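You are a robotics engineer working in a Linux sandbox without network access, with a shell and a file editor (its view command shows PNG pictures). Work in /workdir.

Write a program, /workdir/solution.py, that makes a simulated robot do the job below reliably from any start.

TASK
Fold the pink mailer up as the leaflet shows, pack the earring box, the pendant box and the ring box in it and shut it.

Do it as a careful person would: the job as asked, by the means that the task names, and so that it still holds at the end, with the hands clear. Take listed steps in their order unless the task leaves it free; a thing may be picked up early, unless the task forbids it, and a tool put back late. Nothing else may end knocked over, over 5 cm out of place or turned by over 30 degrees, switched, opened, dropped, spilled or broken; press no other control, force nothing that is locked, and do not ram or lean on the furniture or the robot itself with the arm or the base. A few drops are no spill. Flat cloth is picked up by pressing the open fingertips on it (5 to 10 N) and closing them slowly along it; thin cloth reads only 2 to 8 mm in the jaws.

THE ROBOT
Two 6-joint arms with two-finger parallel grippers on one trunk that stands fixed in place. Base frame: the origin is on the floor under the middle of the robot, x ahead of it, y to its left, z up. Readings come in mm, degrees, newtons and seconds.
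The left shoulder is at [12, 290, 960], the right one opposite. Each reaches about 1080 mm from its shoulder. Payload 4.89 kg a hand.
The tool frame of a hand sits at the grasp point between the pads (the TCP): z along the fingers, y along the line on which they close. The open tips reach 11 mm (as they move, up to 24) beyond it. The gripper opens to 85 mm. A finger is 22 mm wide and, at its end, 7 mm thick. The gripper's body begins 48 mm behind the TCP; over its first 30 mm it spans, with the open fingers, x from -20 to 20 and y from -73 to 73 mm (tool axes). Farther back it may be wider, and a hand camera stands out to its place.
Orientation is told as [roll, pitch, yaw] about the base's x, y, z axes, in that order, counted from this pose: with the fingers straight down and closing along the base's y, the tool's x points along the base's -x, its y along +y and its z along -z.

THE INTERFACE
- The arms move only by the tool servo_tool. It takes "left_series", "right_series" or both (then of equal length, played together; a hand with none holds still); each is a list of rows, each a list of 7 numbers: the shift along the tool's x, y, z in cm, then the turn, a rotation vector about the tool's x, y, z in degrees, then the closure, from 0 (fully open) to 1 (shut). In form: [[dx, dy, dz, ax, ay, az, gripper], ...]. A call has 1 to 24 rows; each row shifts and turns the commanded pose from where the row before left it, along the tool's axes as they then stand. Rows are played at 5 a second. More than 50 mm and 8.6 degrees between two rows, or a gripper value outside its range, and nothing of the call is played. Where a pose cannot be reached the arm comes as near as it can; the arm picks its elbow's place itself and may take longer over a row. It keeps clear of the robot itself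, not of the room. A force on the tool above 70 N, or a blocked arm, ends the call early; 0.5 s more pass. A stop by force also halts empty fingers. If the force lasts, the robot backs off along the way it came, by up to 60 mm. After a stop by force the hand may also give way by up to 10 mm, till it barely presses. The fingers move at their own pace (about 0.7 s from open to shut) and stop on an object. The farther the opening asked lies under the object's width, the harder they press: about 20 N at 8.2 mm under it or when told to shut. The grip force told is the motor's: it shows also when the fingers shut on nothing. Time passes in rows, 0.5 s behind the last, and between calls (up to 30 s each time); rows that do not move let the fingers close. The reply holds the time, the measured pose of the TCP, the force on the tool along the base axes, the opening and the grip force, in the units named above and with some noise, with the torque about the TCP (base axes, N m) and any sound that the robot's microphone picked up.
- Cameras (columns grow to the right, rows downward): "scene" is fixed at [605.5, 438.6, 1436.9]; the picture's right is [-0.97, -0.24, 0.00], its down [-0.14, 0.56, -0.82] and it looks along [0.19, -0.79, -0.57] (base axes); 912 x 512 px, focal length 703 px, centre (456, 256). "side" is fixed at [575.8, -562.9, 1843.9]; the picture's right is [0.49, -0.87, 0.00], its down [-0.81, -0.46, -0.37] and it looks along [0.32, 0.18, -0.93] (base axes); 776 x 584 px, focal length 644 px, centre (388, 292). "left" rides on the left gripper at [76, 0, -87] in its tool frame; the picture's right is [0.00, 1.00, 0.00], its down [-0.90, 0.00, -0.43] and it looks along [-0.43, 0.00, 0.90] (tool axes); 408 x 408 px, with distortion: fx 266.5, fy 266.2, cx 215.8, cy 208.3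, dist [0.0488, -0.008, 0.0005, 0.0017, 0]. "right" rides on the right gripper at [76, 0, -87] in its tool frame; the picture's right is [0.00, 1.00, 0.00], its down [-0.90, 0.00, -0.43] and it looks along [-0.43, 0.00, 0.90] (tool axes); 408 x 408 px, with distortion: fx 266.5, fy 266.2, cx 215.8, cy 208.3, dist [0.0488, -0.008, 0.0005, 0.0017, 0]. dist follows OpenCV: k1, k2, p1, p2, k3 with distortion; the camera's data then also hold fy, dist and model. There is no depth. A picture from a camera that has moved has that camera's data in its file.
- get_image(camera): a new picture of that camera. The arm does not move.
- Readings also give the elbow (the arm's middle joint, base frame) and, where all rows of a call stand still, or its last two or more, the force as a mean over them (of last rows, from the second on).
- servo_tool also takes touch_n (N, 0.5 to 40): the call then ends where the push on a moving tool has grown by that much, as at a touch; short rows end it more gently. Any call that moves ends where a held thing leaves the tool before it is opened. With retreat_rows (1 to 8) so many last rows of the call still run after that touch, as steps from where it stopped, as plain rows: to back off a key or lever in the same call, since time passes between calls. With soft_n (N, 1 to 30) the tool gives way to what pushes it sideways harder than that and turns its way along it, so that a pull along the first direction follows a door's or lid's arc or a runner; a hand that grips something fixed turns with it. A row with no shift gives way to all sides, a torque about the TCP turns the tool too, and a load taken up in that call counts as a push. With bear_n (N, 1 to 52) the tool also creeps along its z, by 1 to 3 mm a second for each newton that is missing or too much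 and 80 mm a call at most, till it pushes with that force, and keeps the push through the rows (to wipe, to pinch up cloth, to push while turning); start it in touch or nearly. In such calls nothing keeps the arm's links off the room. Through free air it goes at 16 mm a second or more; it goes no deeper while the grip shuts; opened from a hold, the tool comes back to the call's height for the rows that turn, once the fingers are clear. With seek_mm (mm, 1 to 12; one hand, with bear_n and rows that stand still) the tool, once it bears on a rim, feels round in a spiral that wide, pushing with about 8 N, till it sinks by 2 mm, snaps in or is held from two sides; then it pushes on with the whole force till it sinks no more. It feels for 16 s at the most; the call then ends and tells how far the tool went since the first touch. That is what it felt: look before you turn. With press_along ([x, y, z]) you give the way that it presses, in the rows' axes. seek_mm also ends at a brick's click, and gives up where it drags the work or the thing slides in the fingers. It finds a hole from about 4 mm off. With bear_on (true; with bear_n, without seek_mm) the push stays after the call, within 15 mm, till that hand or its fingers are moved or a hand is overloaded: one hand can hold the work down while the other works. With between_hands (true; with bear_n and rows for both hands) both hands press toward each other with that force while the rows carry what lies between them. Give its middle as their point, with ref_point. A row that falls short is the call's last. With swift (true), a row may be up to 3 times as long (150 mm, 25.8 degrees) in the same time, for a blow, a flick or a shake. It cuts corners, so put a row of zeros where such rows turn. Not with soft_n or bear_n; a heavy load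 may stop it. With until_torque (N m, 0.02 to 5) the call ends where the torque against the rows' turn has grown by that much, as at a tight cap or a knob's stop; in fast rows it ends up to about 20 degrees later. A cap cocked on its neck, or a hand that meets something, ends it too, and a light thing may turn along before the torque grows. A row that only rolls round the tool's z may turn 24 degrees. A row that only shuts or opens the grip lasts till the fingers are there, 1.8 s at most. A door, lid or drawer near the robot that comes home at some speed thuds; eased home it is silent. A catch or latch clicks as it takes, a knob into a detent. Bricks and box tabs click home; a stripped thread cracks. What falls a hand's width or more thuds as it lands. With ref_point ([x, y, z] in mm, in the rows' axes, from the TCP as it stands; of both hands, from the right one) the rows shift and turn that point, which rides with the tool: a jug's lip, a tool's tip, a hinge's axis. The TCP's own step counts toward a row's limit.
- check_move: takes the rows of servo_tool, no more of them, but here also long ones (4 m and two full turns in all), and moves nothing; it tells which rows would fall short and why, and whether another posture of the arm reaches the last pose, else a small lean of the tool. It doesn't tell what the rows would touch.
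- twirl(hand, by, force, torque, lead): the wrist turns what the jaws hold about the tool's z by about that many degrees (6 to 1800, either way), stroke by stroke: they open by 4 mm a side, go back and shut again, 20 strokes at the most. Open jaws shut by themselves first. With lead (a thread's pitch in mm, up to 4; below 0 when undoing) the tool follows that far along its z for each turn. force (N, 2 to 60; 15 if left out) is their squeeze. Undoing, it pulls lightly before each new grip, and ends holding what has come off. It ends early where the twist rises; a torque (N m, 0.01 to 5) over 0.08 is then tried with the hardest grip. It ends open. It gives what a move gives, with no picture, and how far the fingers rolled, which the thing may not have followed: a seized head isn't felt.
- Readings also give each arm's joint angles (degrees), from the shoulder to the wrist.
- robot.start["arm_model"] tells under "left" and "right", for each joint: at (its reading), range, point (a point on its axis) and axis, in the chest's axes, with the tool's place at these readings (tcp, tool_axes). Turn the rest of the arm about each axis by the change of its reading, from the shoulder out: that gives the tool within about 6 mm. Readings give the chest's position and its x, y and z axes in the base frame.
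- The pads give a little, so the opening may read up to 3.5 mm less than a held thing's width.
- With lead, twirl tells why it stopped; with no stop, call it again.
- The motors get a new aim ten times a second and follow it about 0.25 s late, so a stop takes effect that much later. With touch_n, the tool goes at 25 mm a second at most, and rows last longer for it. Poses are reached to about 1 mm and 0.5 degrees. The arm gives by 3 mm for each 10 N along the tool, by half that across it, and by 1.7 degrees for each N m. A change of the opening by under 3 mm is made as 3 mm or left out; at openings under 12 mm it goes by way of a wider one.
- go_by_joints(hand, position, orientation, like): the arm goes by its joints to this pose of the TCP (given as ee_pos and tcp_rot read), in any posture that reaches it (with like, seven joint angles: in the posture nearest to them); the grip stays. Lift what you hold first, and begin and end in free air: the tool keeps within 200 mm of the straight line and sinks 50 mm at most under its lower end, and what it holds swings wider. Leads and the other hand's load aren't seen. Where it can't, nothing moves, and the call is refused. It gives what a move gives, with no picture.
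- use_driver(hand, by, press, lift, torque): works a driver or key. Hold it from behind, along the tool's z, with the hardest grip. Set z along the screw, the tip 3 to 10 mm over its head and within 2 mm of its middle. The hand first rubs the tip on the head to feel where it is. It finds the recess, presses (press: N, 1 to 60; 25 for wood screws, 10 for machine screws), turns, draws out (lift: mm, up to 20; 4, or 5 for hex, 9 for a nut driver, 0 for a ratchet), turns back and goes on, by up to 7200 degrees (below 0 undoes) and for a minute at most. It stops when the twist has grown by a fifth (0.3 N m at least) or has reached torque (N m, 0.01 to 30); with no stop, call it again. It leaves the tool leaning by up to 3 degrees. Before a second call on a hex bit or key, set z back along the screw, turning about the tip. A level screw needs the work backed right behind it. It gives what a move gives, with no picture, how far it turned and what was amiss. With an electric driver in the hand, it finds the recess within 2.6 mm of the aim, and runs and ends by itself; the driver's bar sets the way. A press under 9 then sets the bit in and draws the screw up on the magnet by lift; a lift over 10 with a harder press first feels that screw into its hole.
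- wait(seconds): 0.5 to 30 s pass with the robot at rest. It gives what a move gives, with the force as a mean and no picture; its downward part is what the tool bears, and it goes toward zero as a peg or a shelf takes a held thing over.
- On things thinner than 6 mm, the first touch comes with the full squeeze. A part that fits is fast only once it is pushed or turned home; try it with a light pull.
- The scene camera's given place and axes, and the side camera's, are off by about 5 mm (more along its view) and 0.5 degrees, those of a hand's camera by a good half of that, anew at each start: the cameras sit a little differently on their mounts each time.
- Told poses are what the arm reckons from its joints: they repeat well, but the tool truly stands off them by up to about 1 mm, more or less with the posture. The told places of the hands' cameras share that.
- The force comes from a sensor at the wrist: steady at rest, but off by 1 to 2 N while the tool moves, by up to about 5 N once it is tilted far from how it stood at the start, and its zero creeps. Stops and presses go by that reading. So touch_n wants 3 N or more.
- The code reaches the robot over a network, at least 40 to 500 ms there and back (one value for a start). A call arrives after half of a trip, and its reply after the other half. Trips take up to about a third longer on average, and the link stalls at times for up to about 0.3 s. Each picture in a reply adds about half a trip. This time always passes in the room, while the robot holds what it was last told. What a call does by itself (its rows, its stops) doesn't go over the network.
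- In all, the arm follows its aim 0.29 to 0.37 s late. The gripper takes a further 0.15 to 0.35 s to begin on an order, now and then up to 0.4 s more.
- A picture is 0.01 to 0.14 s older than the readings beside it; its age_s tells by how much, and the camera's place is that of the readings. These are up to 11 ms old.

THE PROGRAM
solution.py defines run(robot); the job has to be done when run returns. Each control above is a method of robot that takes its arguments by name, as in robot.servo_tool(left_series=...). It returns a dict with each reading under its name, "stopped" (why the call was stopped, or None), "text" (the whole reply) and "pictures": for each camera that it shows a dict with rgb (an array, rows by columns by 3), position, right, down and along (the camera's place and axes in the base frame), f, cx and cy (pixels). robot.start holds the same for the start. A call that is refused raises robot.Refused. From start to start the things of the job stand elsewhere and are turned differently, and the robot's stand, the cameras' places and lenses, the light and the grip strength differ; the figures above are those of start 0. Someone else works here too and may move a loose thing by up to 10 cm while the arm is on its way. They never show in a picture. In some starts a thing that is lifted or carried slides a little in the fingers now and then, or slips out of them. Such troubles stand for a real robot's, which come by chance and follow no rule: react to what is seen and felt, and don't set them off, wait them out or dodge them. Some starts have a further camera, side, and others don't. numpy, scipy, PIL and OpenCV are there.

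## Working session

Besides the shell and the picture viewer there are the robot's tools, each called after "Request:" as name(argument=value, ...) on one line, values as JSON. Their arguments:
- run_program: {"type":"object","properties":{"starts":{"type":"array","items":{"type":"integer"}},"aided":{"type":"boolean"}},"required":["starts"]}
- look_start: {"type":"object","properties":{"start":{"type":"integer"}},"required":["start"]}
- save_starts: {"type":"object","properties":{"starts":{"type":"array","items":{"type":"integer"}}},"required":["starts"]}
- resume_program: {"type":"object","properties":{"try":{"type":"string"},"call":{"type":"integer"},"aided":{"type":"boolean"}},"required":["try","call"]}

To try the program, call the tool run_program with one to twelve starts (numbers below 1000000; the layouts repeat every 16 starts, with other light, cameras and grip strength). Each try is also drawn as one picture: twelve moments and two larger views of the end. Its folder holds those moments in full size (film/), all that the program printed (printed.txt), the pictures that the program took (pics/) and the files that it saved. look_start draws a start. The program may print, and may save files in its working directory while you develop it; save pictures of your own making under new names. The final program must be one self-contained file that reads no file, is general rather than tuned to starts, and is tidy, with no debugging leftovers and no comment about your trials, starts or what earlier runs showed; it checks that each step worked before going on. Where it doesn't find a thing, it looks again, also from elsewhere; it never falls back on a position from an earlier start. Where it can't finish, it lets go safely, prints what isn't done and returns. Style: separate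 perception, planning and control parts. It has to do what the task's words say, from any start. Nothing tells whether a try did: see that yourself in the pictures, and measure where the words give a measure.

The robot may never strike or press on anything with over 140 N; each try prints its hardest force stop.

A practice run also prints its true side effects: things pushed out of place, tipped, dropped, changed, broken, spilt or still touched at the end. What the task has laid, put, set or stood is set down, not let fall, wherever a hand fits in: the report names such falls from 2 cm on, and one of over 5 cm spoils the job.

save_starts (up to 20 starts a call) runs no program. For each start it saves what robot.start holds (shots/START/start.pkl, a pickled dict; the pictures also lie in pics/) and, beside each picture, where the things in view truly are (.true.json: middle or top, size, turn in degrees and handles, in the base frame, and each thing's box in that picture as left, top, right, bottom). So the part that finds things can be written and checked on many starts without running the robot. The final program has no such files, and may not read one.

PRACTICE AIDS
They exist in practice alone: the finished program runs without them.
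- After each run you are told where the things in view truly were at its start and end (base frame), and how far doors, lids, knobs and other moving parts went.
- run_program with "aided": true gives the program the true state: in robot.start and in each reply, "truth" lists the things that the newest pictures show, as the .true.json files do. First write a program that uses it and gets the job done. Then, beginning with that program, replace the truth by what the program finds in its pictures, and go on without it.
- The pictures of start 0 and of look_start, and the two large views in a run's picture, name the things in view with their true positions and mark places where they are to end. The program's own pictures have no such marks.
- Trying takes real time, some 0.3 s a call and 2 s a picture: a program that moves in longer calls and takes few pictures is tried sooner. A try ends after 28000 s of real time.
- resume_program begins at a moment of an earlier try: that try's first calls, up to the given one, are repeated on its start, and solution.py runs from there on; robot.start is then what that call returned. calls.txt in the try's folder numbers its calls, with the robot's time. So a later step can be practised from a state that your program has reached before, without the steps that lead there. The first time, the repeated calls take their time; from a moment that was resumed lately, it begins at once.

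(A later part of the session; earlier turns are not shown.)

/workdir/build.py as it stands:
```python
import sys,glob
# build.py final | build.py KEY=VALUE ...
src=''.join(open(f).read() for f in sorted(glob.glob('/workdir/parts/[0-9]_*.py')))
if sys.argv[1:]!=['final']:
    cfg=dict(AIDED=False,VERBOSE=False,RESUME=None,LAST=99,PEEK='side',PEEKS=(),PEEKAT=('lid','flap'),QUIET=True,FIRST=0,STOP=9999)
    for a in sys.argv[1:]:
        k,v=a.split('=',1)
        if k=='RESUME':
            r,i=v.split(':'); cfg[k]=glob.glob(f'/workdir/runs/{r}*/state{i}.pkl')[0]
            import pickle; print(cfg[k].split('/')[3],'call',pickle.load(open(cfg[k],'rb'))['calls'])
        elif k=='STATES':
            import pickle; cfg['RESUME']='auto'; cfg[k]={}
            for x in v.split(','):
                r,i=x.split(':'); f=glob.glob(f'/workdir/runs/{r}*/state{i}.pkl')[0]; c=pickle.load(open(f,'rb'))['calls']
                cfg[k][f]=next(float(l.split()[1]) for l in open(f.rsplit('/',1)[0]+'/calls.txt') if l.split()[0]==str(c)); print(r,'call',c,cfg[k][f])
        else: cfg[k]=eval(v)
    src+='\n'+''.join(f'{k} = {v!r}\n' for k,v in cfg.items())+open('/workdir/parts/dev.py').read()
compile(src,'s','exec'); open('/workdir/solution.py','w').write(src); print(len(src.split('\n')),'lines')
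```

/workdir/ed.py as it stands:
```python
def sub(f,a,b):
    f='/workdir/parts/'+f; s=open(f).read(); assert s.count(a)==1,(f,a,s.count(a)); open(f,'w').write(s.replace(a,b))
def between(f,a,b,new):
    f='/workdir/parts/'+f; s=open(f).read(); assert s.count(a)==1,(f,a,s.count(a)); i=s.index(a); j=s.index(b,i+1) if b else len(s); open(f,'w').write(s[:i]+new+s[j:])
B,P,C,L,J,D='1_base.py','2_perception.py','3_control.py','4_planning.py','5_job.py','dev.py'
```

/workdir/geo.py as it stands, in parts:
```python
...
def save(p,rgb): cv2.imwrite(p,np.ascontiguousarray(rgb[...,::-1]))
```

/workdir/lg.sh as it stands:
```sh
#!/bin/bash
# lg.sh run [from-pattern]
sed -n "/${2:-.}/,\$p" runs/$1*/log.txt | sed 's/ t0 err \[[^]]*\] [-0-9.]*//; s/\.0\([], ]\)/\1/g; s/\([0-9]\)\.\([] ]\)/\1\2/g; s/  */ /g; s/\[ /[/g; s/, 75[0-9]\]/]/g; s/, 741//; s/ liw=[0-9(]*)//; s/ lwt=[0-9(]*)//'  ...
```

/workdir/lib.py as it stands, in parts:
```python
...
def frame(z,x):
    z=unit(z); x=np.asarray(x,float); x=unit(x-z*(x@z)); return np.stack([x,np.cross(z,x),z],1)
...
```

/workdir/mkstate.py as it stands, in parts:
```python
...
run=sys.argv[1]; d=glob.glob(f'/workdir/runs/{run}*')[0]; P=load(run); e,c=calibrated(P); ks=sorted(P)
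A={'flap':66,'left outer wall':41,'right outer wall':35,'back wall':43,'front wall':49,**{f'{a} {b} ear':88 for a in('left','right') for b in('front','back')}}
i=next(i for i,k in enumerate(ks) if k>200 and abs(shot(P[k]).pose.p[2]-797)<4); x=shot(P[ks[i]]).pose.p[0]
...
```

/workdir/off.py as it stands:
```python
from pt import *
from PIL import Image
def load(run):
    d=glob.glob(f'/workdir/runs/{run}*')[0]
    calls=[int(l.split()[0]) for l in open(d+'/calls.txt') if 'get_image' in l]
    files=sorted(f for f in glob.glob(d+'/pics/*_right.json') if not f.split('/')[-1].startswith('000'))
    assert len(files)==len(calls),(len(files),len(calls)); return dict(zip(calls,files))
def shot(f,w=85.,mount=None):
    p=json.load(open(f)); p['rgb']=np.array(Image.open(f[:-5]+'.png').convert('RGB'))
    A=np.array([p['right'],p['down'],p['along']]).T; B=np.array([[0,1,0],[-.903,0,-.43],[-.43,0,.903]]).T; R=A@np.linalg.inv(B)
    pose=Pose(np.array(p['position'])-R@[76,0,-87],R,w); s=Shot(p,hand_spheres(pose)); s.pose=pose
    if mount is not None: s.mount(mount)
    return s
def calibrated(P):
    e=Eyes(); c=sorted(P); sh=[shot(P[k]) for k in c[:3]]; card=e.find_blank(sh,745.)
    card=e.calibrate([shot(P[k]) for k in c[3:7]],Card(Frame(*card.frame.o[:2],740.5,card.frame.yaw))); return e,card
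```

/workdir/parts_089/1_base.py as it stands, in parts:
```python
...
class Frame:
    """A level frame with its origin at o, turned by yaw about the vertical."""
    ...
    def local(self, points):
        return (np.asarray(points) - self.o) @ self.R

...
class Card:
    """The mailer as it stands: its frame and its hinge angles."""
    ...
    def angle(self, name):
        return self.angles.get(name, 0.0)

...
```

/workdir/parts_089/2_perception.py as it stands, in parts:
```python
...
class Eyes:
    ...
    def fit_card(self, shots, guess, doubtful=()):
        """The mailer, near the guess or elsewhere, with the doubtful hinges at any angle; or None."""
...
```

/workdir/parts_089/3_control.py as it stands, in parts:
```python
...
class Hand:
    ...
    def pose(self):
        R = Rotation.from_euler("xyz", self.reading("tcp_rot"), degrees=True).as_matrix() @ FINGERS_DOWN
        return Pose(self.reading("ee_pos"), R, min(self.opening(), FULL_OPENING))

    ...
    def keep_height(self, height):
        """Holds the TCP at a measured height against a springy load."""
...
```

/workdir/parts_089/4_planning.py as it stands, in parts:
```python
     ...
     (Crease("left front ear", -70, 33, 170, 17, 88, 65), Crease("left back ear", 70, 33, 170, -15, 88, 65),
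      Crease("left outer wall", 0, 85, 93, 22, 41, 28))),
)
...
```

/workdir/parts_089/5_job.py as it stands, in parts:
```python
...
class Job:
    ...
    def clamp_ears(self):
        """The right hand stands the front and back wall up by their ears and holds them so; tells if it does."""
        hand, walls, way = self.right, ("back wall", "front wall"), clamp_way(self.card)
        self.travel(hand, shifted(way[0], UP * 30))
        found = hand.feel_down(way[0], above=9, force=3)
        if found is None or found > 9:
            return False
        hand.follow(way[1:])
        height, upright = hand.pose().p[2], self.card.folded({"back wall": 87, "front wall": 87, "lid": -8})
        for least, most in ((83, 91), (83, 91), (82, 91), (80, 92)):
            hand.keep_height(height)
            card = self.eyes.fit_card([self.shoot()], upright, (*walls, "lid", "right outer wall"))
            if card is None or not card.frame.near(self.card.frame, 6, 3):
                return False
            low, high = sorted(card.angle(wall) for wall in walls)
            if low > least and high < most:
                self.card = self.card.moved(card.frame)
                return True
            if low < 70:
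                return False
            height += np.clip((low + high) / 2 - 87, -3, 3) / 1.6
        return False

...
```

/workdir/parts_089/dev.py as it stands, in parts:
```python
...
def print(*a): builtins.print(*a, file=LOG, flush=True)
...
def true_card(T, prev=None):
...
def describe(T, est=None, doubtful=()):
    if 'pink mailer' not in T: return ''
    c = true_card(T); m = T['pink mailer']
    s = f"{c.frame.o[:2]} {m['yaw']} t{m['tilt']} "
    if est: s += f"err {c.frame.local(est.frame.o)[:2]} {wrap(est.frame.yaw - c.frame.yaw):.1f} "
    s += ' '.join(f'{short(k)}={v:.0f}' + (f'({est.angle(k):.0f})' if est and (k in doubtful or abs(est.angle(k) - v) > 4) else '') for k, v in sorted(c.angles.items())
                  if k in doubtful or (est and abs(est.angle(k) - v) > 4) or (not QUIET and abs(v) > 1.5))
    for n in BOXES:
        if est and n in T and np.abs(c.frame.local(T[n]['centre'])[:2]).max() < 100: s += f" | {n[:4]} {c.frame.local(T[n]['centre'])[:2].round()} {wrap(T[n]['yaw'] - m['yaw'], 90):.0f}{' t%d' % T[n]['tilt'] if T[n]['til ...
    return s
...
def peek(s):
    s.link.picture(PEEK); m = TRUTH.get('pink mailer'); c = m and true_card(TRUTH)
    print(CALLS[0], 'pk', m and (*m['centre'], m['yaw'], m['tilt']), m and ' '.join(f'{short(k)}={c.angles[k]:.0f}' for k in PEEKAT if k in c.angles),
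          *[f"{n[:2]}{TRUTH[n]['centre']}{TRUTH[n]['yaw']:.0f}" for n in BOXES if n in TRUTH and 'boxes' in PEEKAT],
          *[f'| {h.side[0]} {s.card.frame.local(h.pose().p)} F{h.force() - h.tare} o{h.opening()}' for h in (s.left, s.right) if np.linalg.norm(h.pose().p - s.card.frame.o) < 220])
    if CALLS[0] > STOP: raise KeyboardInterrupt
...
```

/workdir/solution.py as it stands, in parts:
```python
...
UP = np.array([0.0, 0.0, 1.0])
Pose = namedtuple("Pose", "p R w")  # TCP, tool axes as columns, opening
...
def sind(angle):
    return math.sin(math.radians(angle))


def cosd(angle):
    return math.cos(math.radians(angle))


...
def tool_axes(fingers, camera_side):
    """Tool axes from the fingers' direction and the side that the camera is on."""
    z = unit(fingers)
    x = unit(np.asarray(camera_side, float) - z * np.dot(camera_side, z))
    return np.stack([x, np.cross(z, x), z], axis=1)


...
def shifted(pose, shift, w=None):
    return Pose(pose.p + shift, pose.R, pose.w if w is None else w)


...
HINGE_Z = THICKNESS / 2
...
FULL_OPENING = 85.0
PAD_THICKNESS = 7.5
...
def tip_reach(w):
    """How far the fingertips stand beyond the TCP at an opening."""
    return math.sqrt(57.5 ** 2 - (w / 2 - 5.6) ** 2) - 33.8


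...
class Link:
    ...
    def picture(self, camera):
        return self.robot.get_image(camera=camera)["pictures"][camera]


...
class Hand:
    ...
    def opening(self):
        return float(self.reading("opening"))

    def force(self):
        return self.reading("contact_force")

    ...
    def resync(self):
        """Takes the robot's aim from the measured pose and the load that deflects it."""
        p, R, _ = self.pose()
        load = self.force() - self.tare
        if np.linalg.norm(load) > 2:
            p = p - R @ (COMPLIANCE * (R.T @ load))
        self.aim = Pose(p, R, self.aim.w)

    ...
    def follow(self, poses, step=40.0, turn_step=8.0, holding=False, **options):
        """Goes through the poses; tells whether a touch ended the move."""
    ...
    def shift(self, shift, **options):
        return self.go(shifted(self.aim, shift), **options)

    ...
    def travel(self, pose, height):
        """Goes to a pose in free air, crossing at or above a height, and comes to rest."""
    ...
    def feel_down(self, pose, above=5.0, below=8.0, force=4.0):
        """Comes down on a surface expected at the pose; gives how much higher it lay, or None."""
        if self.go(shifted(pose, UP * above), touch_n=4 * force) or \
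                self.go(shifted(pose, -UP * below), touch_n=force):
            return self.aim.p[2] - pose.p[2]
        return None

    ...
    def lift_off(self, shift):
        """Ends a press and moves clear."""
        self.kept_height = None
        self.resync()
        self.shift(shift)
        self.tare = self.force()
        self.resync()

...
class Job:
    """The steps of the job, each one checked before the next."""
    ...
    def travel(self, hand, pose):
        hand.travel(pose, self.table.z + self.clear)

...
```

View /workdir/pics/a.png

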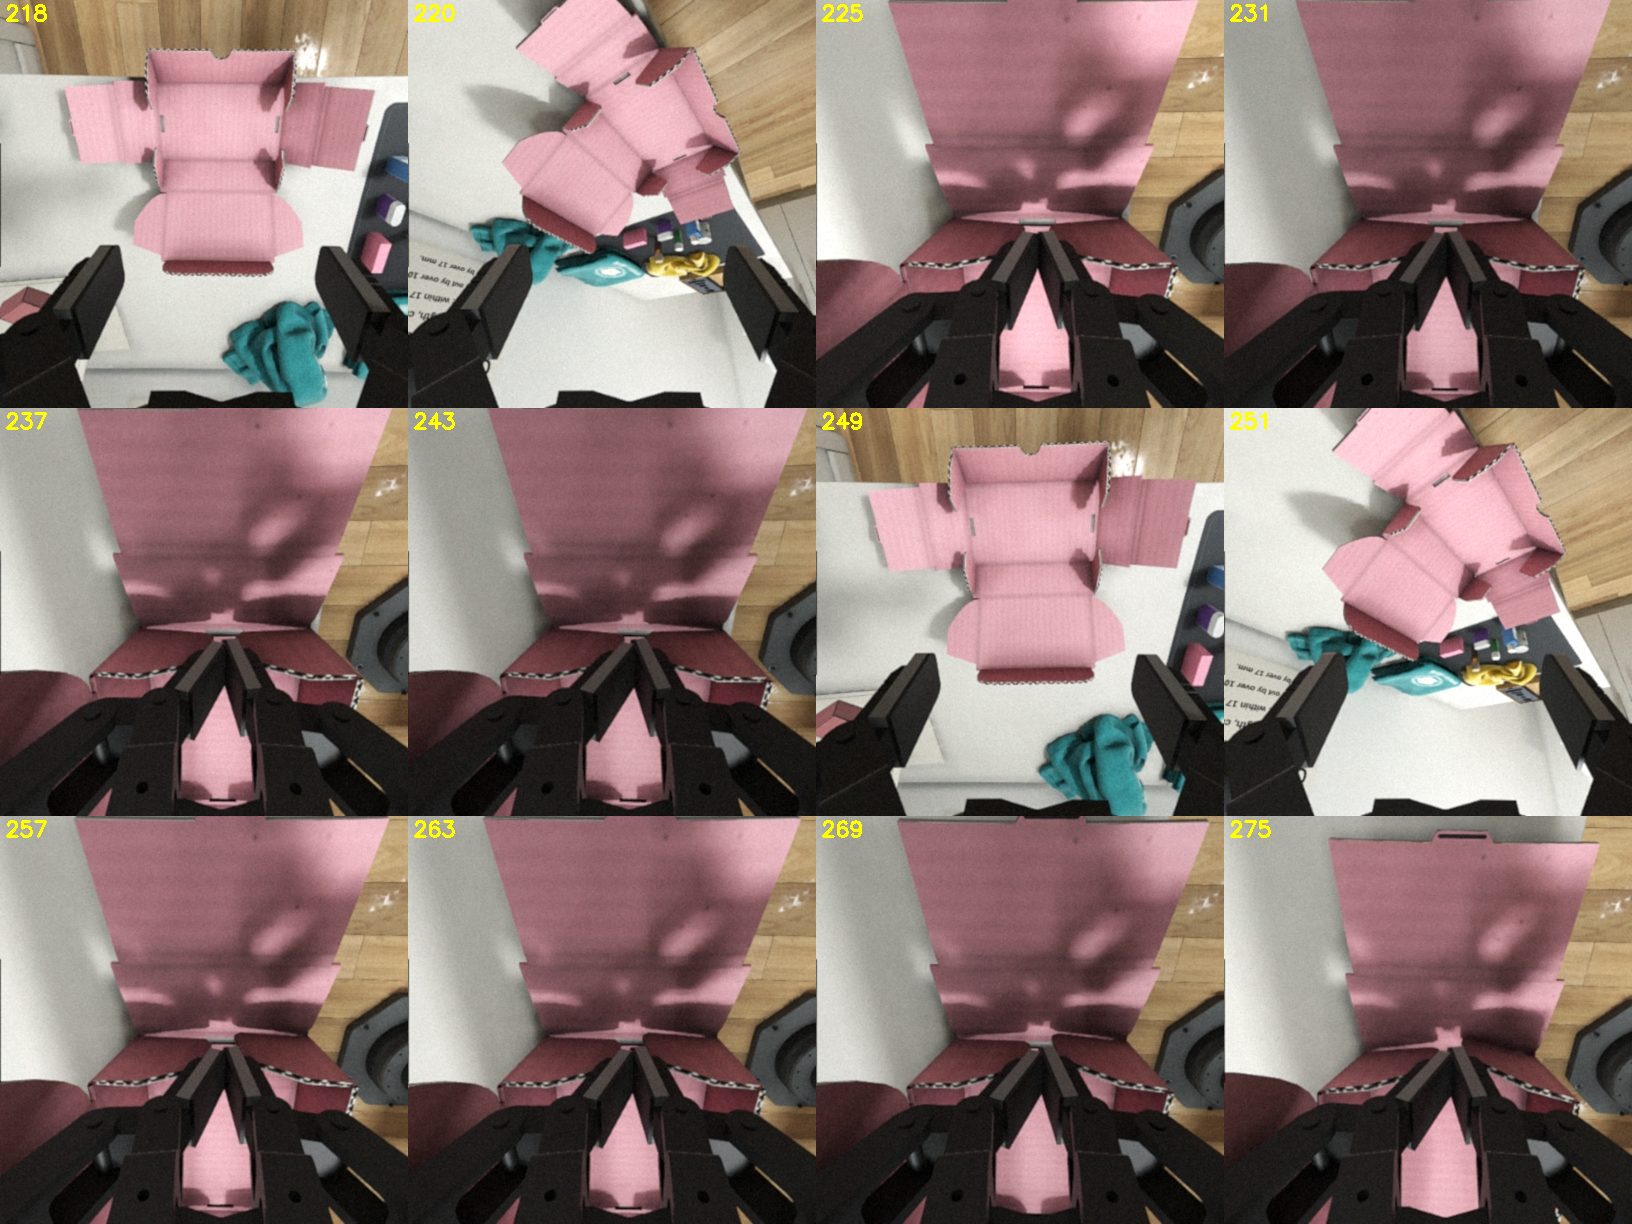

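```bash
cd /workdir; cat > t.py <<'E'
from ed import *
sub(J,"            hand.keep_height(height)\n            card = self.eyes","            hand.keep_height(height)\n            self.peek()  # TEMP\n            card = self.eyes")
E
python3 t.py; python3 build.py RESUME=090_start119:7 LAST=7 STOP=246 VERBOSE=True "PEEK='right'" "PEEKAT=('back wall','front wall','right back ear','right front ear','left back ear','left front ear','lid','right outer wall')"
```

```text
090_start119 call 219
1977 lines
```

Request:
resume_program(try="090_start119", call=219, aided=true)

```text
start 119: the program ran to its end; ended at 701 s after 38 calls; force stops 0; side effects: none; picture: runs/091_start119/film.png
truly, at the start (base frame, mm): pink mailer middle [828.0, -386.0, 741.0], turned -177.0 degrees; earring box middle [735.0, -179.0, 750.0], turned -172.0 degrees; pink mailer inside top [828.0, -390.0, 743.0], turned -177.0 degrees; pendant box middle [852.0, -209.0, 749.0], turned -119.0 degrees; ring box middle [939.0, -151.0, 752.0], turned -13.0 degrees; pink mailer right inner wall middle [667.0, -395.0, 741.0], turned to -0.0 degrees (shut 90.0, open 0.0); pink mailer right back ear middle [731.0, -463.0, 741.0], turned to 0.0 degrees (shut 90.0, open 0.0); pink mailer right wall top middle [693.0, -393.0, 741.0], turned to -0.0 degrees (shut 90.0, open 0.0); pink mailer right outer wall middle [720.0, -392.0, 741.0], turned to -0.0 degrees (shut 90.0, open 0.0); pink mailer right lid wing middle [746.0, -536.0, 741.0], turned to 0.0 degrees (shut 90.0, open 0.0); pink mailer right front ear middle [723.0, -320.0, 741.0], turned to -0.0 degrees (shut 90.0, open 0.0); pink mailer back wall middle [832.0, -459.0, 741.0], turned to -0.0 degrees (shut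 90.0, open 0.0); pink mailer lid middle [835.0, -531.0, 741.0], turned to -0.0 degrees (shut 90.0, open 0.0); polish jar middle [755.0, -35.0, 760.0], turned -90.0 degrees; cleaner bottle middle [755.0, -92.0, 773.0], turned -90.0 degrees; pink mailer tuck flap middle [839.0, -598.0, 741.0], turned to -0.0 degrees (shut 90.0, open 0.0)
truly, at the end (base frame, mm): pink mailer middle [705.0, -339.0, 741.0], turned -90.0 degrees; earring box middle [785.0, -745.0, 750.0], turned -180.0 degrees; pink mailer inside top [709.0, -339.0, 743.0], turned -90.0 degrees; pendant box middle [698.0, -745.0, 749.0], turned -90.0 degrees; ring box middle [702.0, -660.0, 752.0], turned 0.0 degrees; pink mailer tuck flap middle [747.0, -339.0, 894.0], turned to 64.7 degrees (shut 90.0, open 0.0); pink mailer right lid wing middle [761.0, -428.0, 838.0], turned to -1.0 degrees (shut 90.0, open 0.0); pink mailer right inner wall middle [705.0, -492.0, 777.0], turned to 1.0 degrees (shut 90.0, open 0.0); pink mailer lid middle [761.0, -339.0, 837.0], turned to -1.4 degrees (shut 90.0, open 0.0); pink mailer right wall top middle [705.0, -469.0, 765.0], turned to 1.0 degrees (shut 90.0, open 0.0); pink mailer right front ear middle [676.0, -423.0, 764.0], turned to 80.6 degrees (shut 90.0, open 0.0); pink mailer right back ear middle [735.0, -422.0, 765.0], turned to 80.7 degrees (shut 90.0, open 0.0); pink mailer right outer wall middle [705.0, -444.0, 752.0], turned to 26.6 degrees (shut 90.0, open 0.0); pink mailer front wall middle [656.0, -339.0, 765.0], turned to 89.3 degrees (shut 90.0, open 0.0); pink mailer back wall middle [755.0, -339.0, 766.0], turned to 86.7 degrees (shut 90.0, open 0.0); pink mailer left lid wing middle [760.0, -250.0, 838.0], turned to 0.1 degrees (shut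 90.0, open 0.0)
truly, parts that move: pink mailer right inner wall turns from 90 (shut) to 0 (open) degrees: -0 at the start, -0 to 5.3 on the way, 1 at the end; pink mailer right back ear turns from 90 (shut) to 0 (open) degrees: 0 at the start, 0 to 170.3 on the way, 80.7 at the end; pink mailer right wall top turns from 90 (shut) to 0 (open) degrees: -0 at the start, -0 to 6.2 on the way, 1 at the end; pink mailer right outer wall turns from 90 (shut) to 0 (open) degrees: -0 at the start, -0.1 to 87.3 on the way, 26.6 at the end; pink mailer right lid wing turns from 90 (shut) to 0 (open) degrees: 0 at the start, -1 to 0.7 on the way, -1 at the end; pink mailer right front ear turns from 90 (shut) to 0 (open) degrees: -0 at the start, -0 to 169.2 on the way, 80.6 at the end; pink mailer back wall turns from 90 (shut) to 0 (open) degrees: -0 at the start, -0.2 to 91 on the way, 86.7 at the end; pink mailer lid turns from 90 (shut) to 0 (open) degrees: -0 at the start, -4.1 to 0.4 on the way, -1.4 at the end
```

```bash
cd /workdir; ./lg.sh 091 . 200 | head -44
```

```text
== 7 rolling the left wall over call 219 
 220 r [704.1 -419.5 832.5] F [0 -0.5 0.4] o 84.8 
 221 r [704.1 -419.6 811.6] F [0.7 -1.2 0.4] o 84.8 
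 222 r [704.9 -419.6 803.8] F [0.9 -1.2 0.9] o 85.2 row 1 force on the tool change 
 223 r [700.8 -419.8 797.7] F [0 -0.7 7.9] o 17.6 
224 pk (701, -338, -90, 0) bw=81 fw=86 rbe=89 rfe=89 lfe=90 lid=-2 row=26 | r [80.9 -0.1 57.2] F[0 -0.2 7.5] o17.6
225 card 0.71 [701 -338] -90 bw=81(81) fw=86(85) lid=-2(-7) row=26(27)
 226 r [700.5 -419.4 795.9] F [-0.1 -0.4 8.9] o 18 
227 pk (701, -338, 742, -90, 0) bw=83 fw=87 rbe=89 rfe=89 lfe=90 lid=-2 row=26 | r [80.5 -0.4 55.4] F[-0.1 0.1 8.5] o18.0
228 card 0.71 [701 -338] -90 bw=83(83) fw=87(87) lid=-2(-5) row=26(27)
 229 r [701 -419.5 795.5] F [-0.1 -0.8 10.9] o 18 
 230 r [700.7 -419.6 794.8] F [-0.3 -1.1 11.8] o 18.4 
231 pk (701, -338, -90, 0) bw=84 fw=89 rbe=89 rfe=89 lfe=90 lid=-3 row=26 | r [80.7 -0.2 54.3] F[-0.3 -0.6 11.4] o18.4
232 card 0.72 [701 -338] -90 bw=84(84) fw=89(88) lid=-3(-7) row=26(27)
232 clamp_ears True
 233 l [697.6 -110.1 896.6] F [2.7 2.4 -0.6] o 40 
 234 l [697.7 -149.1 786.2] F [2.6 2.9 -1.2] o 40 
 235 l [697.1 -267.3 781.7] F [-0.9 -0.4 2.5] o 27.2 
 236 l [696.8 -264.9 774.9] F [1.2 -0.5 2.4] o 27.2 
 237 l [697 -257.9 776.3] F [1.6 2.2 0.9] o 15.9 
 238 l [696.9 -256.7 776.7] F [0.2 0.4 0.4] o 9.2 row 2 held thing left the tool 
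 239 r [701.1 -420.2 796.5] F [-0.6 -1.1 6.8] o 17.6 
 240 r [701.6 -420.2 796.3] F [-1.4 -0.8 10.4] o 18 
 241 r [701.7 -420.2 796 ] F [-0.6 -1.2 11.9] o 18 
 242 r [702.1 -420.1 795.3] F [-0.6 -1.3 14.2] o 18 
 243 r [702.6 -420.4 794.7] F [-0.1 -2.2 14.8] o 18 
 244 l [696.4 -256.6 777.8] F [0.7 2.8 -1.1] o 9.2 
 245 l [696.3 -256.5 775.9] F [-0.5 6.2 4.3] o 9.2 
 246 l [696.5 -259.1 823.5] F [0.3 0.8 0.4] o 26 
 247 l [702.6 -260.2 826.8] F [0.3 0.5 0.9] o 0 
 248 l [702.8 -262.4 816.4] F [0.6 -4.1 12.1] o 0 click
 249 l [703.2 -259.8 828.7] F [0.4 0.7 0.3] o 0 
 250 l [673.2 -220.3 888.9] F [0.3 0.5 0.8] o 0 
 251 l [519.4 218.9 1000.9] F [0 0.6 0.6] o 0 
 252 r [700.7 -425.6 794.4] F [-0.5 0.5 2.7] o 19.2 
 253 r [676.1 -446 893.3] F [0.6 -0.1 -0.8] o 18 
 254 r [698.9 -336.8 962.8] F [1.6 -0.2 -0.5] o 84.8 
 256 r [657.5 -467.4 994.4] F [1.2 0.1 -0.4] o 84.8 
257 card 0.78 [705 -339] -90 rbe=81(88) rfe=81(88)
```

```bash
cd /workdir; cat > t.py <<'E'
from off import *
ims=[]
A={'flap':66,'left outer wall':41,'right outer wall':30,'back wall':87,'front wall':87,'lid':-8,**{f'{a} {b} ear':88 for a in('left','right') for b in('front','back')}}
runs=[f'089_start{i}' for i in range(104,112)]+[f'090_start{i}' for i in range(112,120)]
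for r in runs:
    P=load(r); e,c=calibrated(P); ks=[k for k in sorted(P) if k>180]
    cl=[k for k in ks if abs(shot(P[k]).pose.p[2]-797)<6]
    i=ks.index(cl[0]); x=shot(P[cl[0]]).pose.p[0]
    card=e.fit_card([shot(P[j],mount=e.mount) for j in ks[i-2:i]],Card(Frame(x,-338,740.5,-91),{**A,'back wall':43,'front wall':49,'lid':0}),('back wall','front wall','right outer wall'))
    out=[]
    for k in cl[:4]:
        s=shot(P[k],18.,e.mount); f=e.fit_card([s],Card(card.frame,A),('back wall','front wall','lid','right outer wall'))
        out.append(f"{k} {card.frame.local(s.pose.p).round(1)} "+(f"{f.angle('back wall'):.0f}/{f.angle('front wall'):.0f}" if f else 'None'))
    print(r[-3:],int(r[-3:])%16,f"{card.angle('back wall'):.0f}/{card.angle('front wall'):.0f} row{card.angle('right outer wall'):.0f}",' | '.join(out))
    im=np.array(Image.open(P[cl[0]][:-5]+'.png').convert('RGB'))[190:330,140:300]; im=cv2.resize(im,None,fx=2.5,fy=2.5,interpolation=cv2.INTER_CUBIC)
    im=(255*(im/255.)**0.6).astype(np.uint8); cv2.putText(im,r[-3:]+' '+out[0].split()[-1],(5,20),0,0.7,(255,255,0),2); ims.append(im)
Image.fromarray(np.vstack([np.hstack(ims[i:i+4]) for i in range(0,16,4)])).save('pics/a.png')
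E
python3 t.py
```

```text
104 8 43/48 row33 234 [80.5  0.9 58.5] 85/89
105 9 44/47 row33 230 [81.9  0.8 59.2] 86/90
106 10 43/48 row35 235 [80.7  1.  59.1] 87/87
107 11 43/48 row32 218 [81.4  1.  59.5] 87/89
108 12 42/47 row35 226 [80.3  0.6 57.2] 86/90
109 13 43/47 row33 224 [80.5  0.8 57.5] 85/87
110 14 43/47 row35 236 [81.4  1.  57.2] 86/89
111 15 42/48 row33 224 [80.6  0.8 59.5] 86/88
112 0 44/47 row35 221 [81.6  0.5 58.3] 86/90
113 1 43/48 row33 234 [81.1  1.7 56.9] 84/88
114 2 41/48 row27 221 [80.7  0.7 55.3] 83/90 | 223 [80.7  1.3 55.1] 83/90
115 3 41/48 row31 236 [81.1  0.4 58.5] 85/89
116 4 43/49 row35 234 [80.6  0.9 58.5] 86/89
117 5 42/47 row33 227 [81.2  1.  57.1] 86/92
118 6 44/48 row37 234 [81.   1.8 57.9] 87/90
119 7 41/48 row27 225 [80.9  0.9 57.6] 78/77 | 231 [81.1  1.3 56.4] 79/79 | 237 [81.5  3.2 55.6] 80/80 | 243 [81.4  4.8 54.7] 80/82
```

View /workdir/pics/a.png

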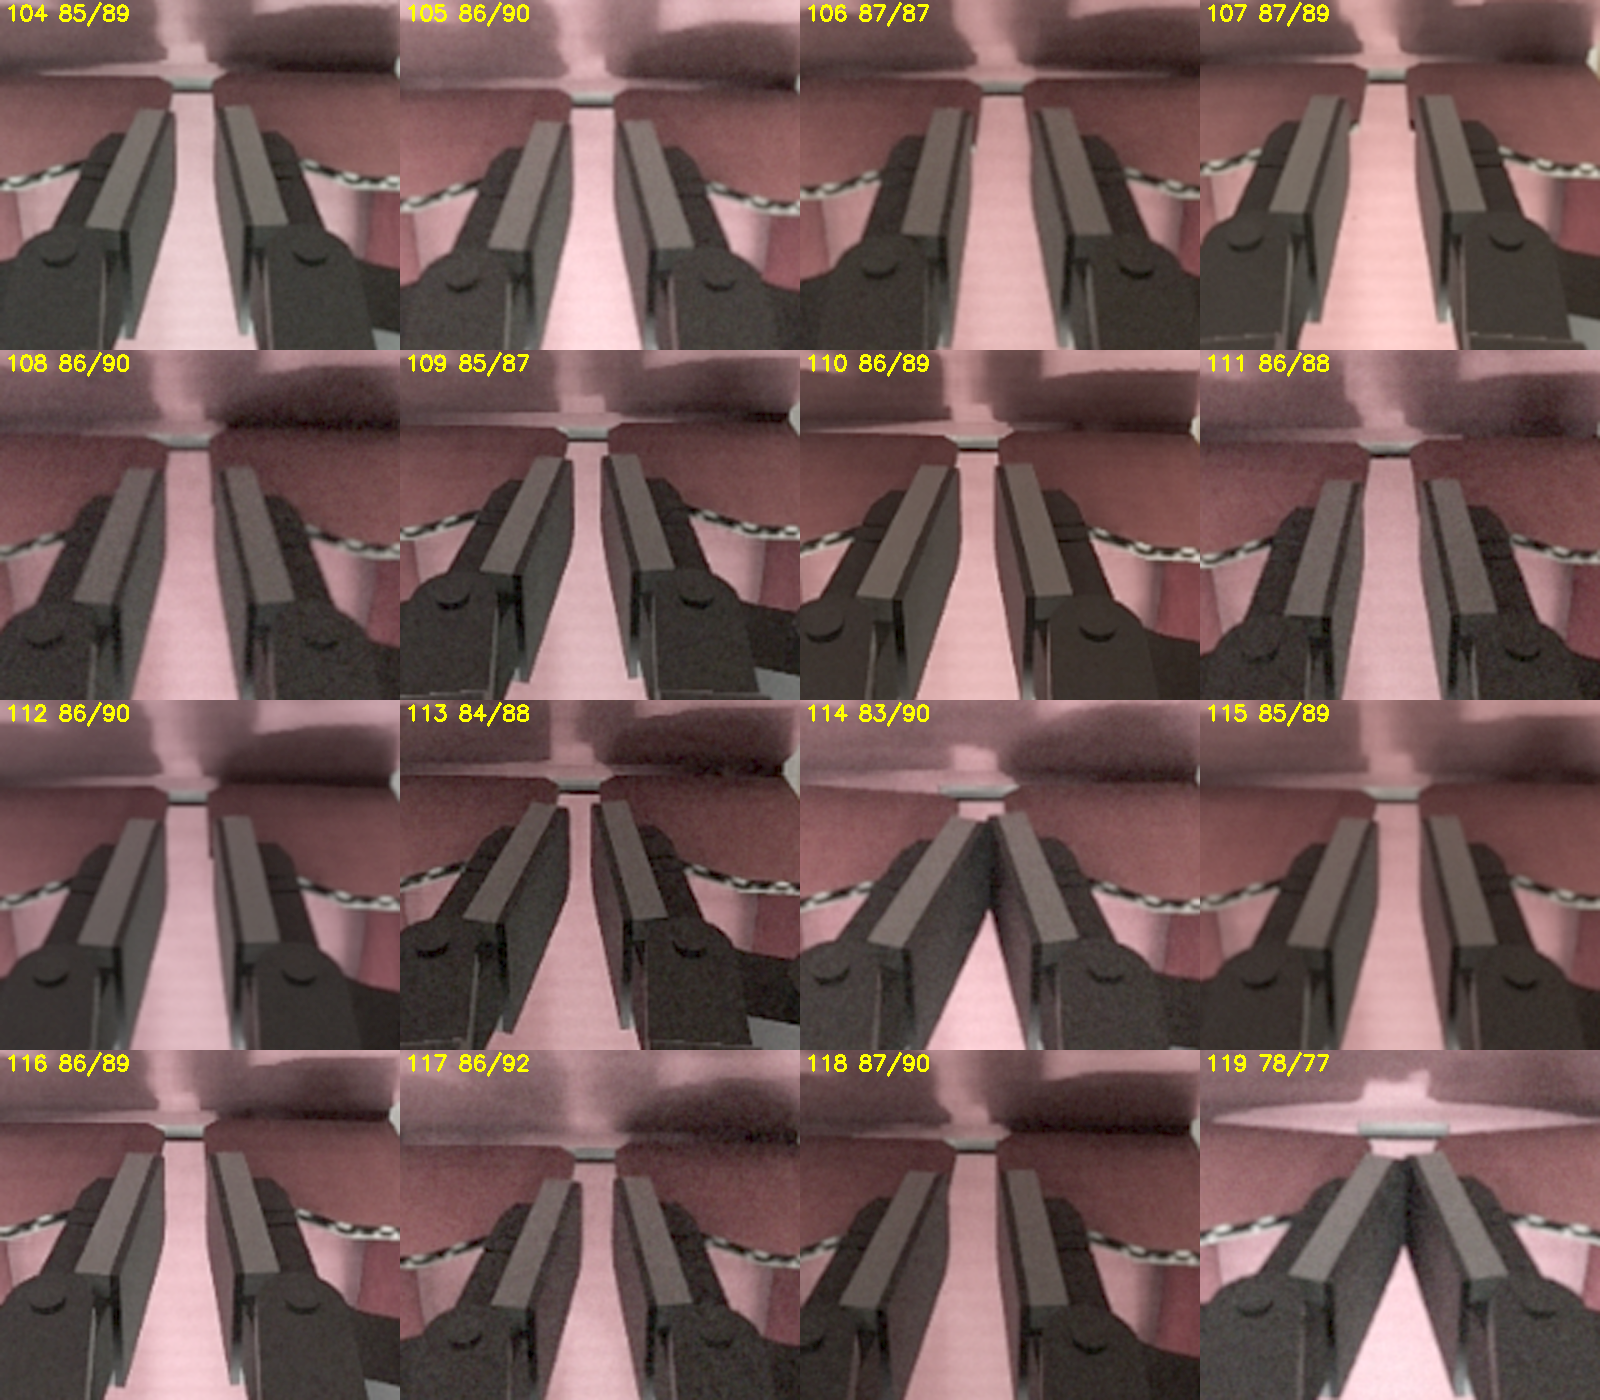

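```bash
cd /workdir; python3 build.py RESUME=090_start119:7 LAST=8 STOP=330 VERBOSE=False "PEEK='right'" "PEEKAT=('back wall','front wall','right back ear','right front ear','left back ear','left front ear','left outer wall','left wall top','left inner wall')" "PEEKS=(('Job','roll_over'),)"; cat >> solution.py <<'E'
_ce = Job.clamp_ears; ONCE = []
def ce(s):
    if ONCE: return _ce(s)
    ONCE.append(1); h = s.right; h.tare = np.zeros(3); h.aim = h.aim._replace(w=18.2); h.resync(); h.kept_height = h.pose().p[2]; s.peek(); return True
Job.clamp_ears = ce
QUIET = False
E
```

```text
090_start119 call 219
1977 lines
```

Request:
resume_program(try="090_start119", call=225, aided=true)

```text
start 119: the program ran to its end; ended at 871 s after 91 calls; force stops 0; side effects: none; picture: runs/092_start119/film.png
truly, at the start (base frame, mm): pink mailer middle [828.0, -386.0, 741.0], turned -177.0 degrees; earring box middle [735.0, -179.0, 750.0], turned -172.0 degrees; pink mailer inside top [828.0, -390.0, 743.0], turned -177.0 degrees; pendant box middle [852.0, -209.0, 749.0], turned -119.0 degrees; ring box middle [939.0, -151.0, 752.0], turned -13.0 degrees; pink mailer right inner wall middle [667.0, -395.0, 741.0], turned to -0.0 degrees (shut 90.0, open 0.0); pink mailer right back ear middle [731.0, -463.0, 741.0], turned to 0.0 degrees (shut 90.0, open 0.0); pink mailer right wall top middle [693.0, -393.0, 741.0], turned to -0.0 degrees (shut 90.0, open 0.0); pink mailer right outer wall middle [720.0, -392.0, 741.0], turned to -0.0 degrees (shut 90.0, open 0.0); pink mailer right lid wing middle [746.0, -536.0, 741.0], turned to 0.0 degrees (shut 90.0, open 0.0); pink mailer right front ear middle [723.0, -320.0, 741.0], turned to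 -0.0 degrees (shut 90.0, open 0.0); pink mailer back wall middle [832.0, -459.0, 741.0], turned to -0.0 degrees (shut 90.0, open 0.0); pink mailer lid middle [835.0, -531.0, 741.0], turned to -0.0 degrees (shut 90.0, open 0.0); polish jar middle [755.0, -35.0, 760.0], turned -90.0 degrees; cleaner bottle middle [755.0, -92.0, 773.0], turned -90.0 degrees; pink mailer tuck flap middle [839.0, -598.0, 741.0], turned to -0.0 degrees (shut 90.0, open 0.0)
truly, at the end (base frame, mm): pink mailer middle [403.0, 304.0, 73.0], turned 28.0 degrees; earring box middle [785.0, -745.0, 750.0], turned -180.0 degrees; pink mailer inside top [405.0, 300.0, 73.0], turned 28.0 degrees; pendant box middle [698.0, -745.0, 749.0], turned -90.0 degrees; ring box middle [702.0, -660.0, 752.0], turned 0.0 degrees; polish jar middle [755.0, -35.0, 760.0], turned -90.0 degrees; yellow cloth middle [881.0, 128.0, 756.0], its own corners [[781.0, 159.0, 752.0], [801.0, 90.0, 752.0], [966.0, 114.0, 741.0], [954.0, 210.0, 741.0]], 29% lying open
truly, parts that move: pink mailer right inner wall turns from 90 (shut) to 0 (open) degrees: -0 at the start, -0 to 1.1 on the way, 0.9 at the end; pink mailer right back ear turns from 90 (shut) to 0 (open) degrees: 0 at the start, 0 to 91 on the way, 71 at the end; pink mailer right wall top turns from 90 (shut) to 0 (open) degrees: -0 at the start, -0 to 1.1 on the way, 0.9 at the end; pink mailer right outer wall turns from 90 (shut) to 0 (open) degrees: -0 at the start, -0 to 27.3 on the way, 26.9 at the end; pink mailer right lid wing turns from 90 (shut) to 0 (open) degrees: 0 at the start, -0.8 to 0.6 on the way, -0.8 at the end; pink mailer right front ear turns from 90 (shut) to 0 (open) degrees: -0 at the start, -0 to 91.3 on the way, 71.3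 at the end; pink mailer back wall turns from 90 (shut) to 0 (open) degrees: -0 at the start, -0 to 86.6 on the way, 62.2 at the end; pink mailer lid turns from 90 (shut) to 0 (open) degrees: -0 at the start, -6.4 to 0.3 on the way, -0.8 at the end
299 TROUBLE the mailer is not to be seen
GAVE UP
```

```bash
cd /workdir; ./lg.sh 092 . 220 | head -44
```

```text
== 7 rolling the left wall over call 219 
220 pk (701, -338, -90, 0) bw=78 fw=78 rbe=89 rfe=89 lbe=90 | r [80.4 0.9 58.1] F[1.4 -0.2 9.8] o19.6
233 pk (701, -337, 742, -91, 0) bw=78 fw=79 rbe=87 rfe=87 liw=71 | l [-117.5 -28.9 165.8] F[0.3 0.1 -0.3] o26 | r [80.2 0.9 57.5] F[0.8 -0.6 9.2] o19.6
240 card 0.91 [701 -337] -91 bw=42(41) flap=65 fw=48(48) rbe=80(88) rfe=80(88) row=27
245 pk (701, -337, 742, -91, 1) bw=86 fw=87 rbe=81 rfe=82 lbe=90 | r [80.3 0.8 59.9] F[-0.5 -0.3 13.1] o17.6
246 card 0.78 [701 -337] -91 t1 err [-1.2 1 ] -0.6 bw=86(87) flap=65 fw=87(86) lbe=90 lid=-6(-13) rbe=81(88) rfe=82(88) row=27(27)
246 clamp_ears True
259 pk (704, -331, 759, -92, 12) bw=85 fw=86 rbe=79 rfe=79 lwt=37 liw=73 | l [-116.6 -27.4 165.7] F[0.6 -0.7 0.2] o26 | r [82.4 0.6 57.8] F[0.8 -2.3 8.5] o18.4
266 card 0.87 [706 -329] -93 bw=43(43) flap=60(66) fw=49(49) rbe=75(88) rfe=71(88) row=27
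271 pk (706, -328, 745, -94, 3) bw=86 fw=86 rbe=76 rfe=72 lbe=89 | r [81.1 0.2 58.9] F[-1.4 -1.5 11.7] o16.8
272 card 0.68 [706 -328] -94 t3 err [-1.3 0.7] 0.3 bw=86(83) flap=60(66) fw=86(85) lbe=89 lid=-6(-42) rbe=76(88) rfe=72(88) row=23(20)
272 clamp_ears True
 273 l [569.9 138.5 999.3] F [0.8 1.8 1.1] o 40 row 4 held thing left the tool 
 278 l [706.7 -263.7 812.2] F [-2.3 -6.3 46.9] o 32.5 
 279 l [706.6 -261.7 806.8] F [-2.6 -5.3 51 ] o 32 
279 OFF left [706.7 -255.1 773.9] [-0.1 -6.6 32.9] [-5.1 -7.9 51.3] [42 66.8 44.8 134.1 104.5 35.7]
288 pk (633, -248, 833, -122, 64) bw=-4 fw=58 rbe=71 lbe=88 lfe=88 low=87 lwt=33 liw=106 | l [-117 -28.4 164.5] F[-0.2 0.1 0.4] o26.8 | r [83.2 -0 56.8] F[-0.6 -1.3 -0.5] o19.2
295 card 0.02 [441 252] -178 t74 bw=62 fw=62 lbe=89 lfe=89 liw=113 low=89 lwt=46 rbe=71 rfe=71
297 card 0.01 [441 251] -178 t74 bw=62 fw=62 lbe=89 lfe=89 liw=113 low=89 lwt=46 rbe=71 rfe=71
299 card 0.09 [441 251] -178 t74 bw=62 fw=62 lbe=89 lfe=89 liw=113 low=89 lwt=46 rbe=71 rfe=71
299 TROUBLE the mailer is not to be seen ['<lambda>', 'roll_side', 'look_at_card']
 300 l [520.1 220.2 1000.5] F [0.5 0.8 0.8] o 32 thud, thud
305 card 0.00 [403 304] 28 t153 
307 card 0.00 [403 304] 28 t153 
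309 card 0.00 [403 304] 28 t153 
```

```bash
cd /workdir; cat > bench_clamp.py <<'E'

def edge_point(angle, along, out):
    return np.array([49 + along * cosd(angle) - out * sind(angle), HINGE_Z + along * sind(angle) + out * cosd(angle)])
def top_at(angle, y):
    A, B = edge_point(angle, 30.8, 44.5), edge_point(angle, 44.7, 19.5)
    return max(np.interp(v, (A[0], B[0]), (A[1], B[1])) for v in (y, y + PAD_THICKNESS))
def variant(card, spare, give, mode, n=11, end=88):
    def pressing(back, front, give, spare):
        yb, yf = edge_point(back, 30.8, 44.5)[0], edge_point(front, 30.8, 44.5)[0]
        w = min(yb + yf + spare, FULL_OPENING); mid = (yb - yf) / 2
        return Pose(card.frame(80.5, mid, top_at(back, w / 2 + mid) - give + tip_reach(w)), tool_axes(-UP, card.frame.ex), w)
    back, front = card.angle("back wall"), card.angle("front wall")
    way = [pressing(back, front, g, 9) for g in (0, give[0], give[0])]
    for a in np.linspace(max(back, front) + 3, end, n):
        pose = pressing(a, a, np.interp(a, (55, 75, 88), give), np.interp(a, (55, 75, 88), spare))
        if mode == 'sink': way += [pose._replace(w=way[-1].w) if pose.p[2] < way[-1].p[2] else way[-1]._replace(w=pose.w), pose]
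        elif mode == 'close': way += [way[-1]._replace(w=pose.w), pose]
        elif mode == 'both': way += [pose] * 2
    return way
def report(job, tag):
    pic = job.link.picture('right'); rgb = np.asarray(pic['rgb'], float); h = job.right; c = true_card(TRUTH); m = TRUTH['pink mailer']
    dark = rgb.max(axis=2) < 0.42 * np.percentile(rgb.max(axis=2), 80); dark &= rgb[..., 0] < 1.35 * rgb[..., 1] + 8
    w = h.opening(); z = tip_reach(w) - 2; d = np.array([-87, z + 87]); al = -0.43 * d[0] + 0.903 * d[1]; v = int(208 + 266 * (-0.903 * d[0] - 0.43 * d[1]) / al)
    row = dark[v - 2:v + 3].mean(axis=0) > 0.5; l = r = 216 + int(np.argmin(np.convolve(row, np.ones(3), 'same')[208:225] + 0.01 * abs(np.arange(-8, 9)))) - 8
    while l > 0 and not row[l]: l -= 1
    while r < 407 and not row[r]: r += 1
    p = c.frame.local(h.pose().p); f = c.frame.R.T @ (h.force() - h.tare)
    print(f"{tag} {c.angle('back wall'):.0f}/{c.angle('front wall'):.0f} e{c.angle('right back ear'):.0f}/{c.angle('right front ear'):.0f} w{w:.0f} gap{(r - l - 1) * al / 266:.0f} p{p} F{f}" + (f" t{m['tilt']}" if m['tilt'] else ''))
def bench(job, k):
    h = job.right
    for name, make, trace in TESTS:
        way = make(job.card); job.travel(h, shifted(way[0], UP * 30)) if h.aim.p[2] > 900 else h.follow([shifted(way[0], UP * 30)] * 2)
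        h.tare = h.force(); h.feel_down(way[0], above=9, force=3)
        if trace:
            h.follow(way[1:3])
            for i in range(3, len(way), 2): h.follow(way[i:i + 2]); report(job, f' {i}')
        else: h.follow(way[1:])
        h.follow([h.aim] * 8); report(job, name)
        h.lift_off(UP * 12); h.shift(UP * 25); job.link.picture('right'); c = true_card(TRUTH)
        job.card = Card(Frame(*(c.frame.o + [0, 0, 0.5]), c.frame.yaw), {**job.card.angles, **{w: c.angle(w) for w in ('back wall', 'front wall')}})
    raise KeyboardInterrupt
Job.roll_side = bench
E
python3 build.py RESUME=090_start119:7 LAST=7; cat bench_clamp.py >> solution.py; cat >> solution.py <<'E'
TESTS = [('new-sink', lambda c: variant(c, (10, 9, 7), (5.5, 5.5, 5.5), 'sink'), True),
         ('new-close', lambda c: variant(c, (10, 9, 7), (5.5, 5.5, 5.5), 'close'), False),
         ('new-both', lambda c: variant(c, (10, 9, 7), (5.5, 5.5, 5.5), 'both'), False),
         ('wide-close', lambda c: variant(c, (12, 14, 14), (5.5, 6, 6.5), 'close'), False),
         ('narrow-close', lambda c: variant(c, (8, 5, 3), (5.5, 5.5, 5.5), 'close'), False),
         ('base', clamp_way, True)]
E
```

```text
090_start119 call 219
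1977 lines
```

Request:
resume_program(try="090_start119", call=219, aided=true)

```text
start 119: the program ran to its end; ended at 868 s after 102 calls; force stops 0; side effects: none; picture: runs/093_start119/film.png
truly, at the start (base frame, mm): pink mailer middle [828.0, -386.0, 741.0], turned -177.0 degrees; earring box middle [735.0, -179.0, 750.0], turned -172.0 degrees; pink mailer inside top [828.0, -390.0, 743.0], turned -177.0 degrees; pendant box middle [852.0, -209.0, 749.0], turned -119.0 degrees; ring box middle [939.0, -151.0, 752.0], turned -13.0 degrees; pink mailer right inner wall middle [667.0, -395.0, 741.0], turned to -0.0 degrees (shut 90.0, open 0.0); pink mailer right back ear middle [731.0, -463.0, 741.0], turned to 0.0 degrees (shut 90.0, open 0.0); pink mailer right wall top middle [693.0, -393.0, 741.0], turned to -0.0 degrees (shut 90.0, open 0.0); pink mailer right outer wall middle [720.0, -392.0, 741.0], turned to -0.0 degrees (shut 90.0, open 0.0); pink mailer right lid wing middle [746.0, -536.0, 741.0], turned to 0.0 degrees (shut 90.0, open 0.0); pink mailer right front ear middle [723.0, -320.0, 741.0], turned to -0.0 degrees (shut 90.0, open 0.0); pink mailer back wall middle [832.0, -459.0, 741.0], turned to -0.0 degrees (shut 90.0, open 0.0); pink mailer lid middle [835.0, -531.0, 741.0], turned to -0.0 degrees (shut 90.0, open 0.0); polish jar middle [755.0, -35.0, 760.0], turned -90.0 degrees; cleaner bottle middle [755.0, -92.0, 773.0], turned -90.0 degrees; pink mailer tuck flap middle [839.0, -598.0, 741.0], turned to -0.0 degrees (shut 90.0, open 0.0)
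truly, at the end (base frame, mm): pink mailer middle [696.0, -337.0, 741.0], turned -90.0 degrees; earring box middle [785.0, -745.0, 750.0], turned -180.0 degrees; pink mailer inside top [700.0, -337.0, 743.0], turned -90.0 degrees; pendant box middle [698.0, -745.0, 749.0], turned -90.0 degrees; ring box middle [702.0, -660.0, 752.0], turned 0.0 degrees; pink mailer right front ear middle [647.0, -417.0, 772.0], turned to 89.7 degrees (shut 90.0, open 0.0); pink mailer right back ear middle [746.0, -418.0, 772.0], turned to 88.9 degrees (shut 90.0, open 0.0); pink mailer right wall top middle [695.0, -467.0, 765.0], turned to 0.9 degrees (shut 90.0, open 0.0); pink mailer right outer wall middle [695.0, -442.0, 752.0], turned to 26.9 degrees (shut 90.0, open 0.0); pink mailer right inner wall middle [695.0, -490.0, 778.0], turned to 0.9 degrees (shut 90.0, open 0.0); pink mailer right lid wing middle [814.0, -427.0, 808.0], turned to -1.1 degrees (shut 90.0, open 0.0); pink mailer front wall middle [631.0, -337.0, 759.0], turned to 48.1 degrees (shut 90.0, open 0.0); pink mailer back wall middle [762.0, -338.0, 758.0], turned to 44.1 degrees (shut 90.0, open 0.0); pink mailer lid middle [814.0, -338.0, 808.0], turned to -0.6 degrees (shut 90.0, open 0.0); pink mailer tuck flap middle [842.0, -339.0, 860.0], turned to 64.6 degrees (shut 90.0, open 0.0); pink mailer left front ear middle [648.0, -257.0, 772.0], turned to 90.1 degrees (shut 90.0, open 0.0)
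truly, parts that move: pink mailer right inner wall turns from 90 (shut) to 0 (open) degrees: -0 at the start, -0 to 1.1 on the way, 0.9 at the end; pink mailer right back ear turns from 90 (shut) to 0 (open) degrees: 0 at the start, 0 to 90.3 on the way, 88.9 at the end; pink mailer right wall top turns from 90 (shut) to 0 (open) degrees: -0 at the start, -0 to 1.1 on the way, 0.9 at the end; pink mailer right outer wall turns from 90 (shut) to 0 (open) degrees: -0 at the start, -0 to 26.9 on the way, 26.9 at the end; pink mailer right lid wing turns from 90 (shut) to 0 (open) degrees: 0 at the start, -1.1 to 0.6 on the way, -1.1 at the end; pink mailer right front ear turns from 90 (shut) to 0 (open) degrees: -0 at the start, -0 to 90.4 on the way, 89.7 at the end; pink mailer back wall turns from 90 (shut) to 0 (open) degrees: -0 at the start, -0 to 86.6 on the way, 44.1 at the end; pink mailer lid turns from 90 (shut) to 0 (open) degrees: -0 at the start, -6.5 to 0.3 on the way, -0.6 at the end
```

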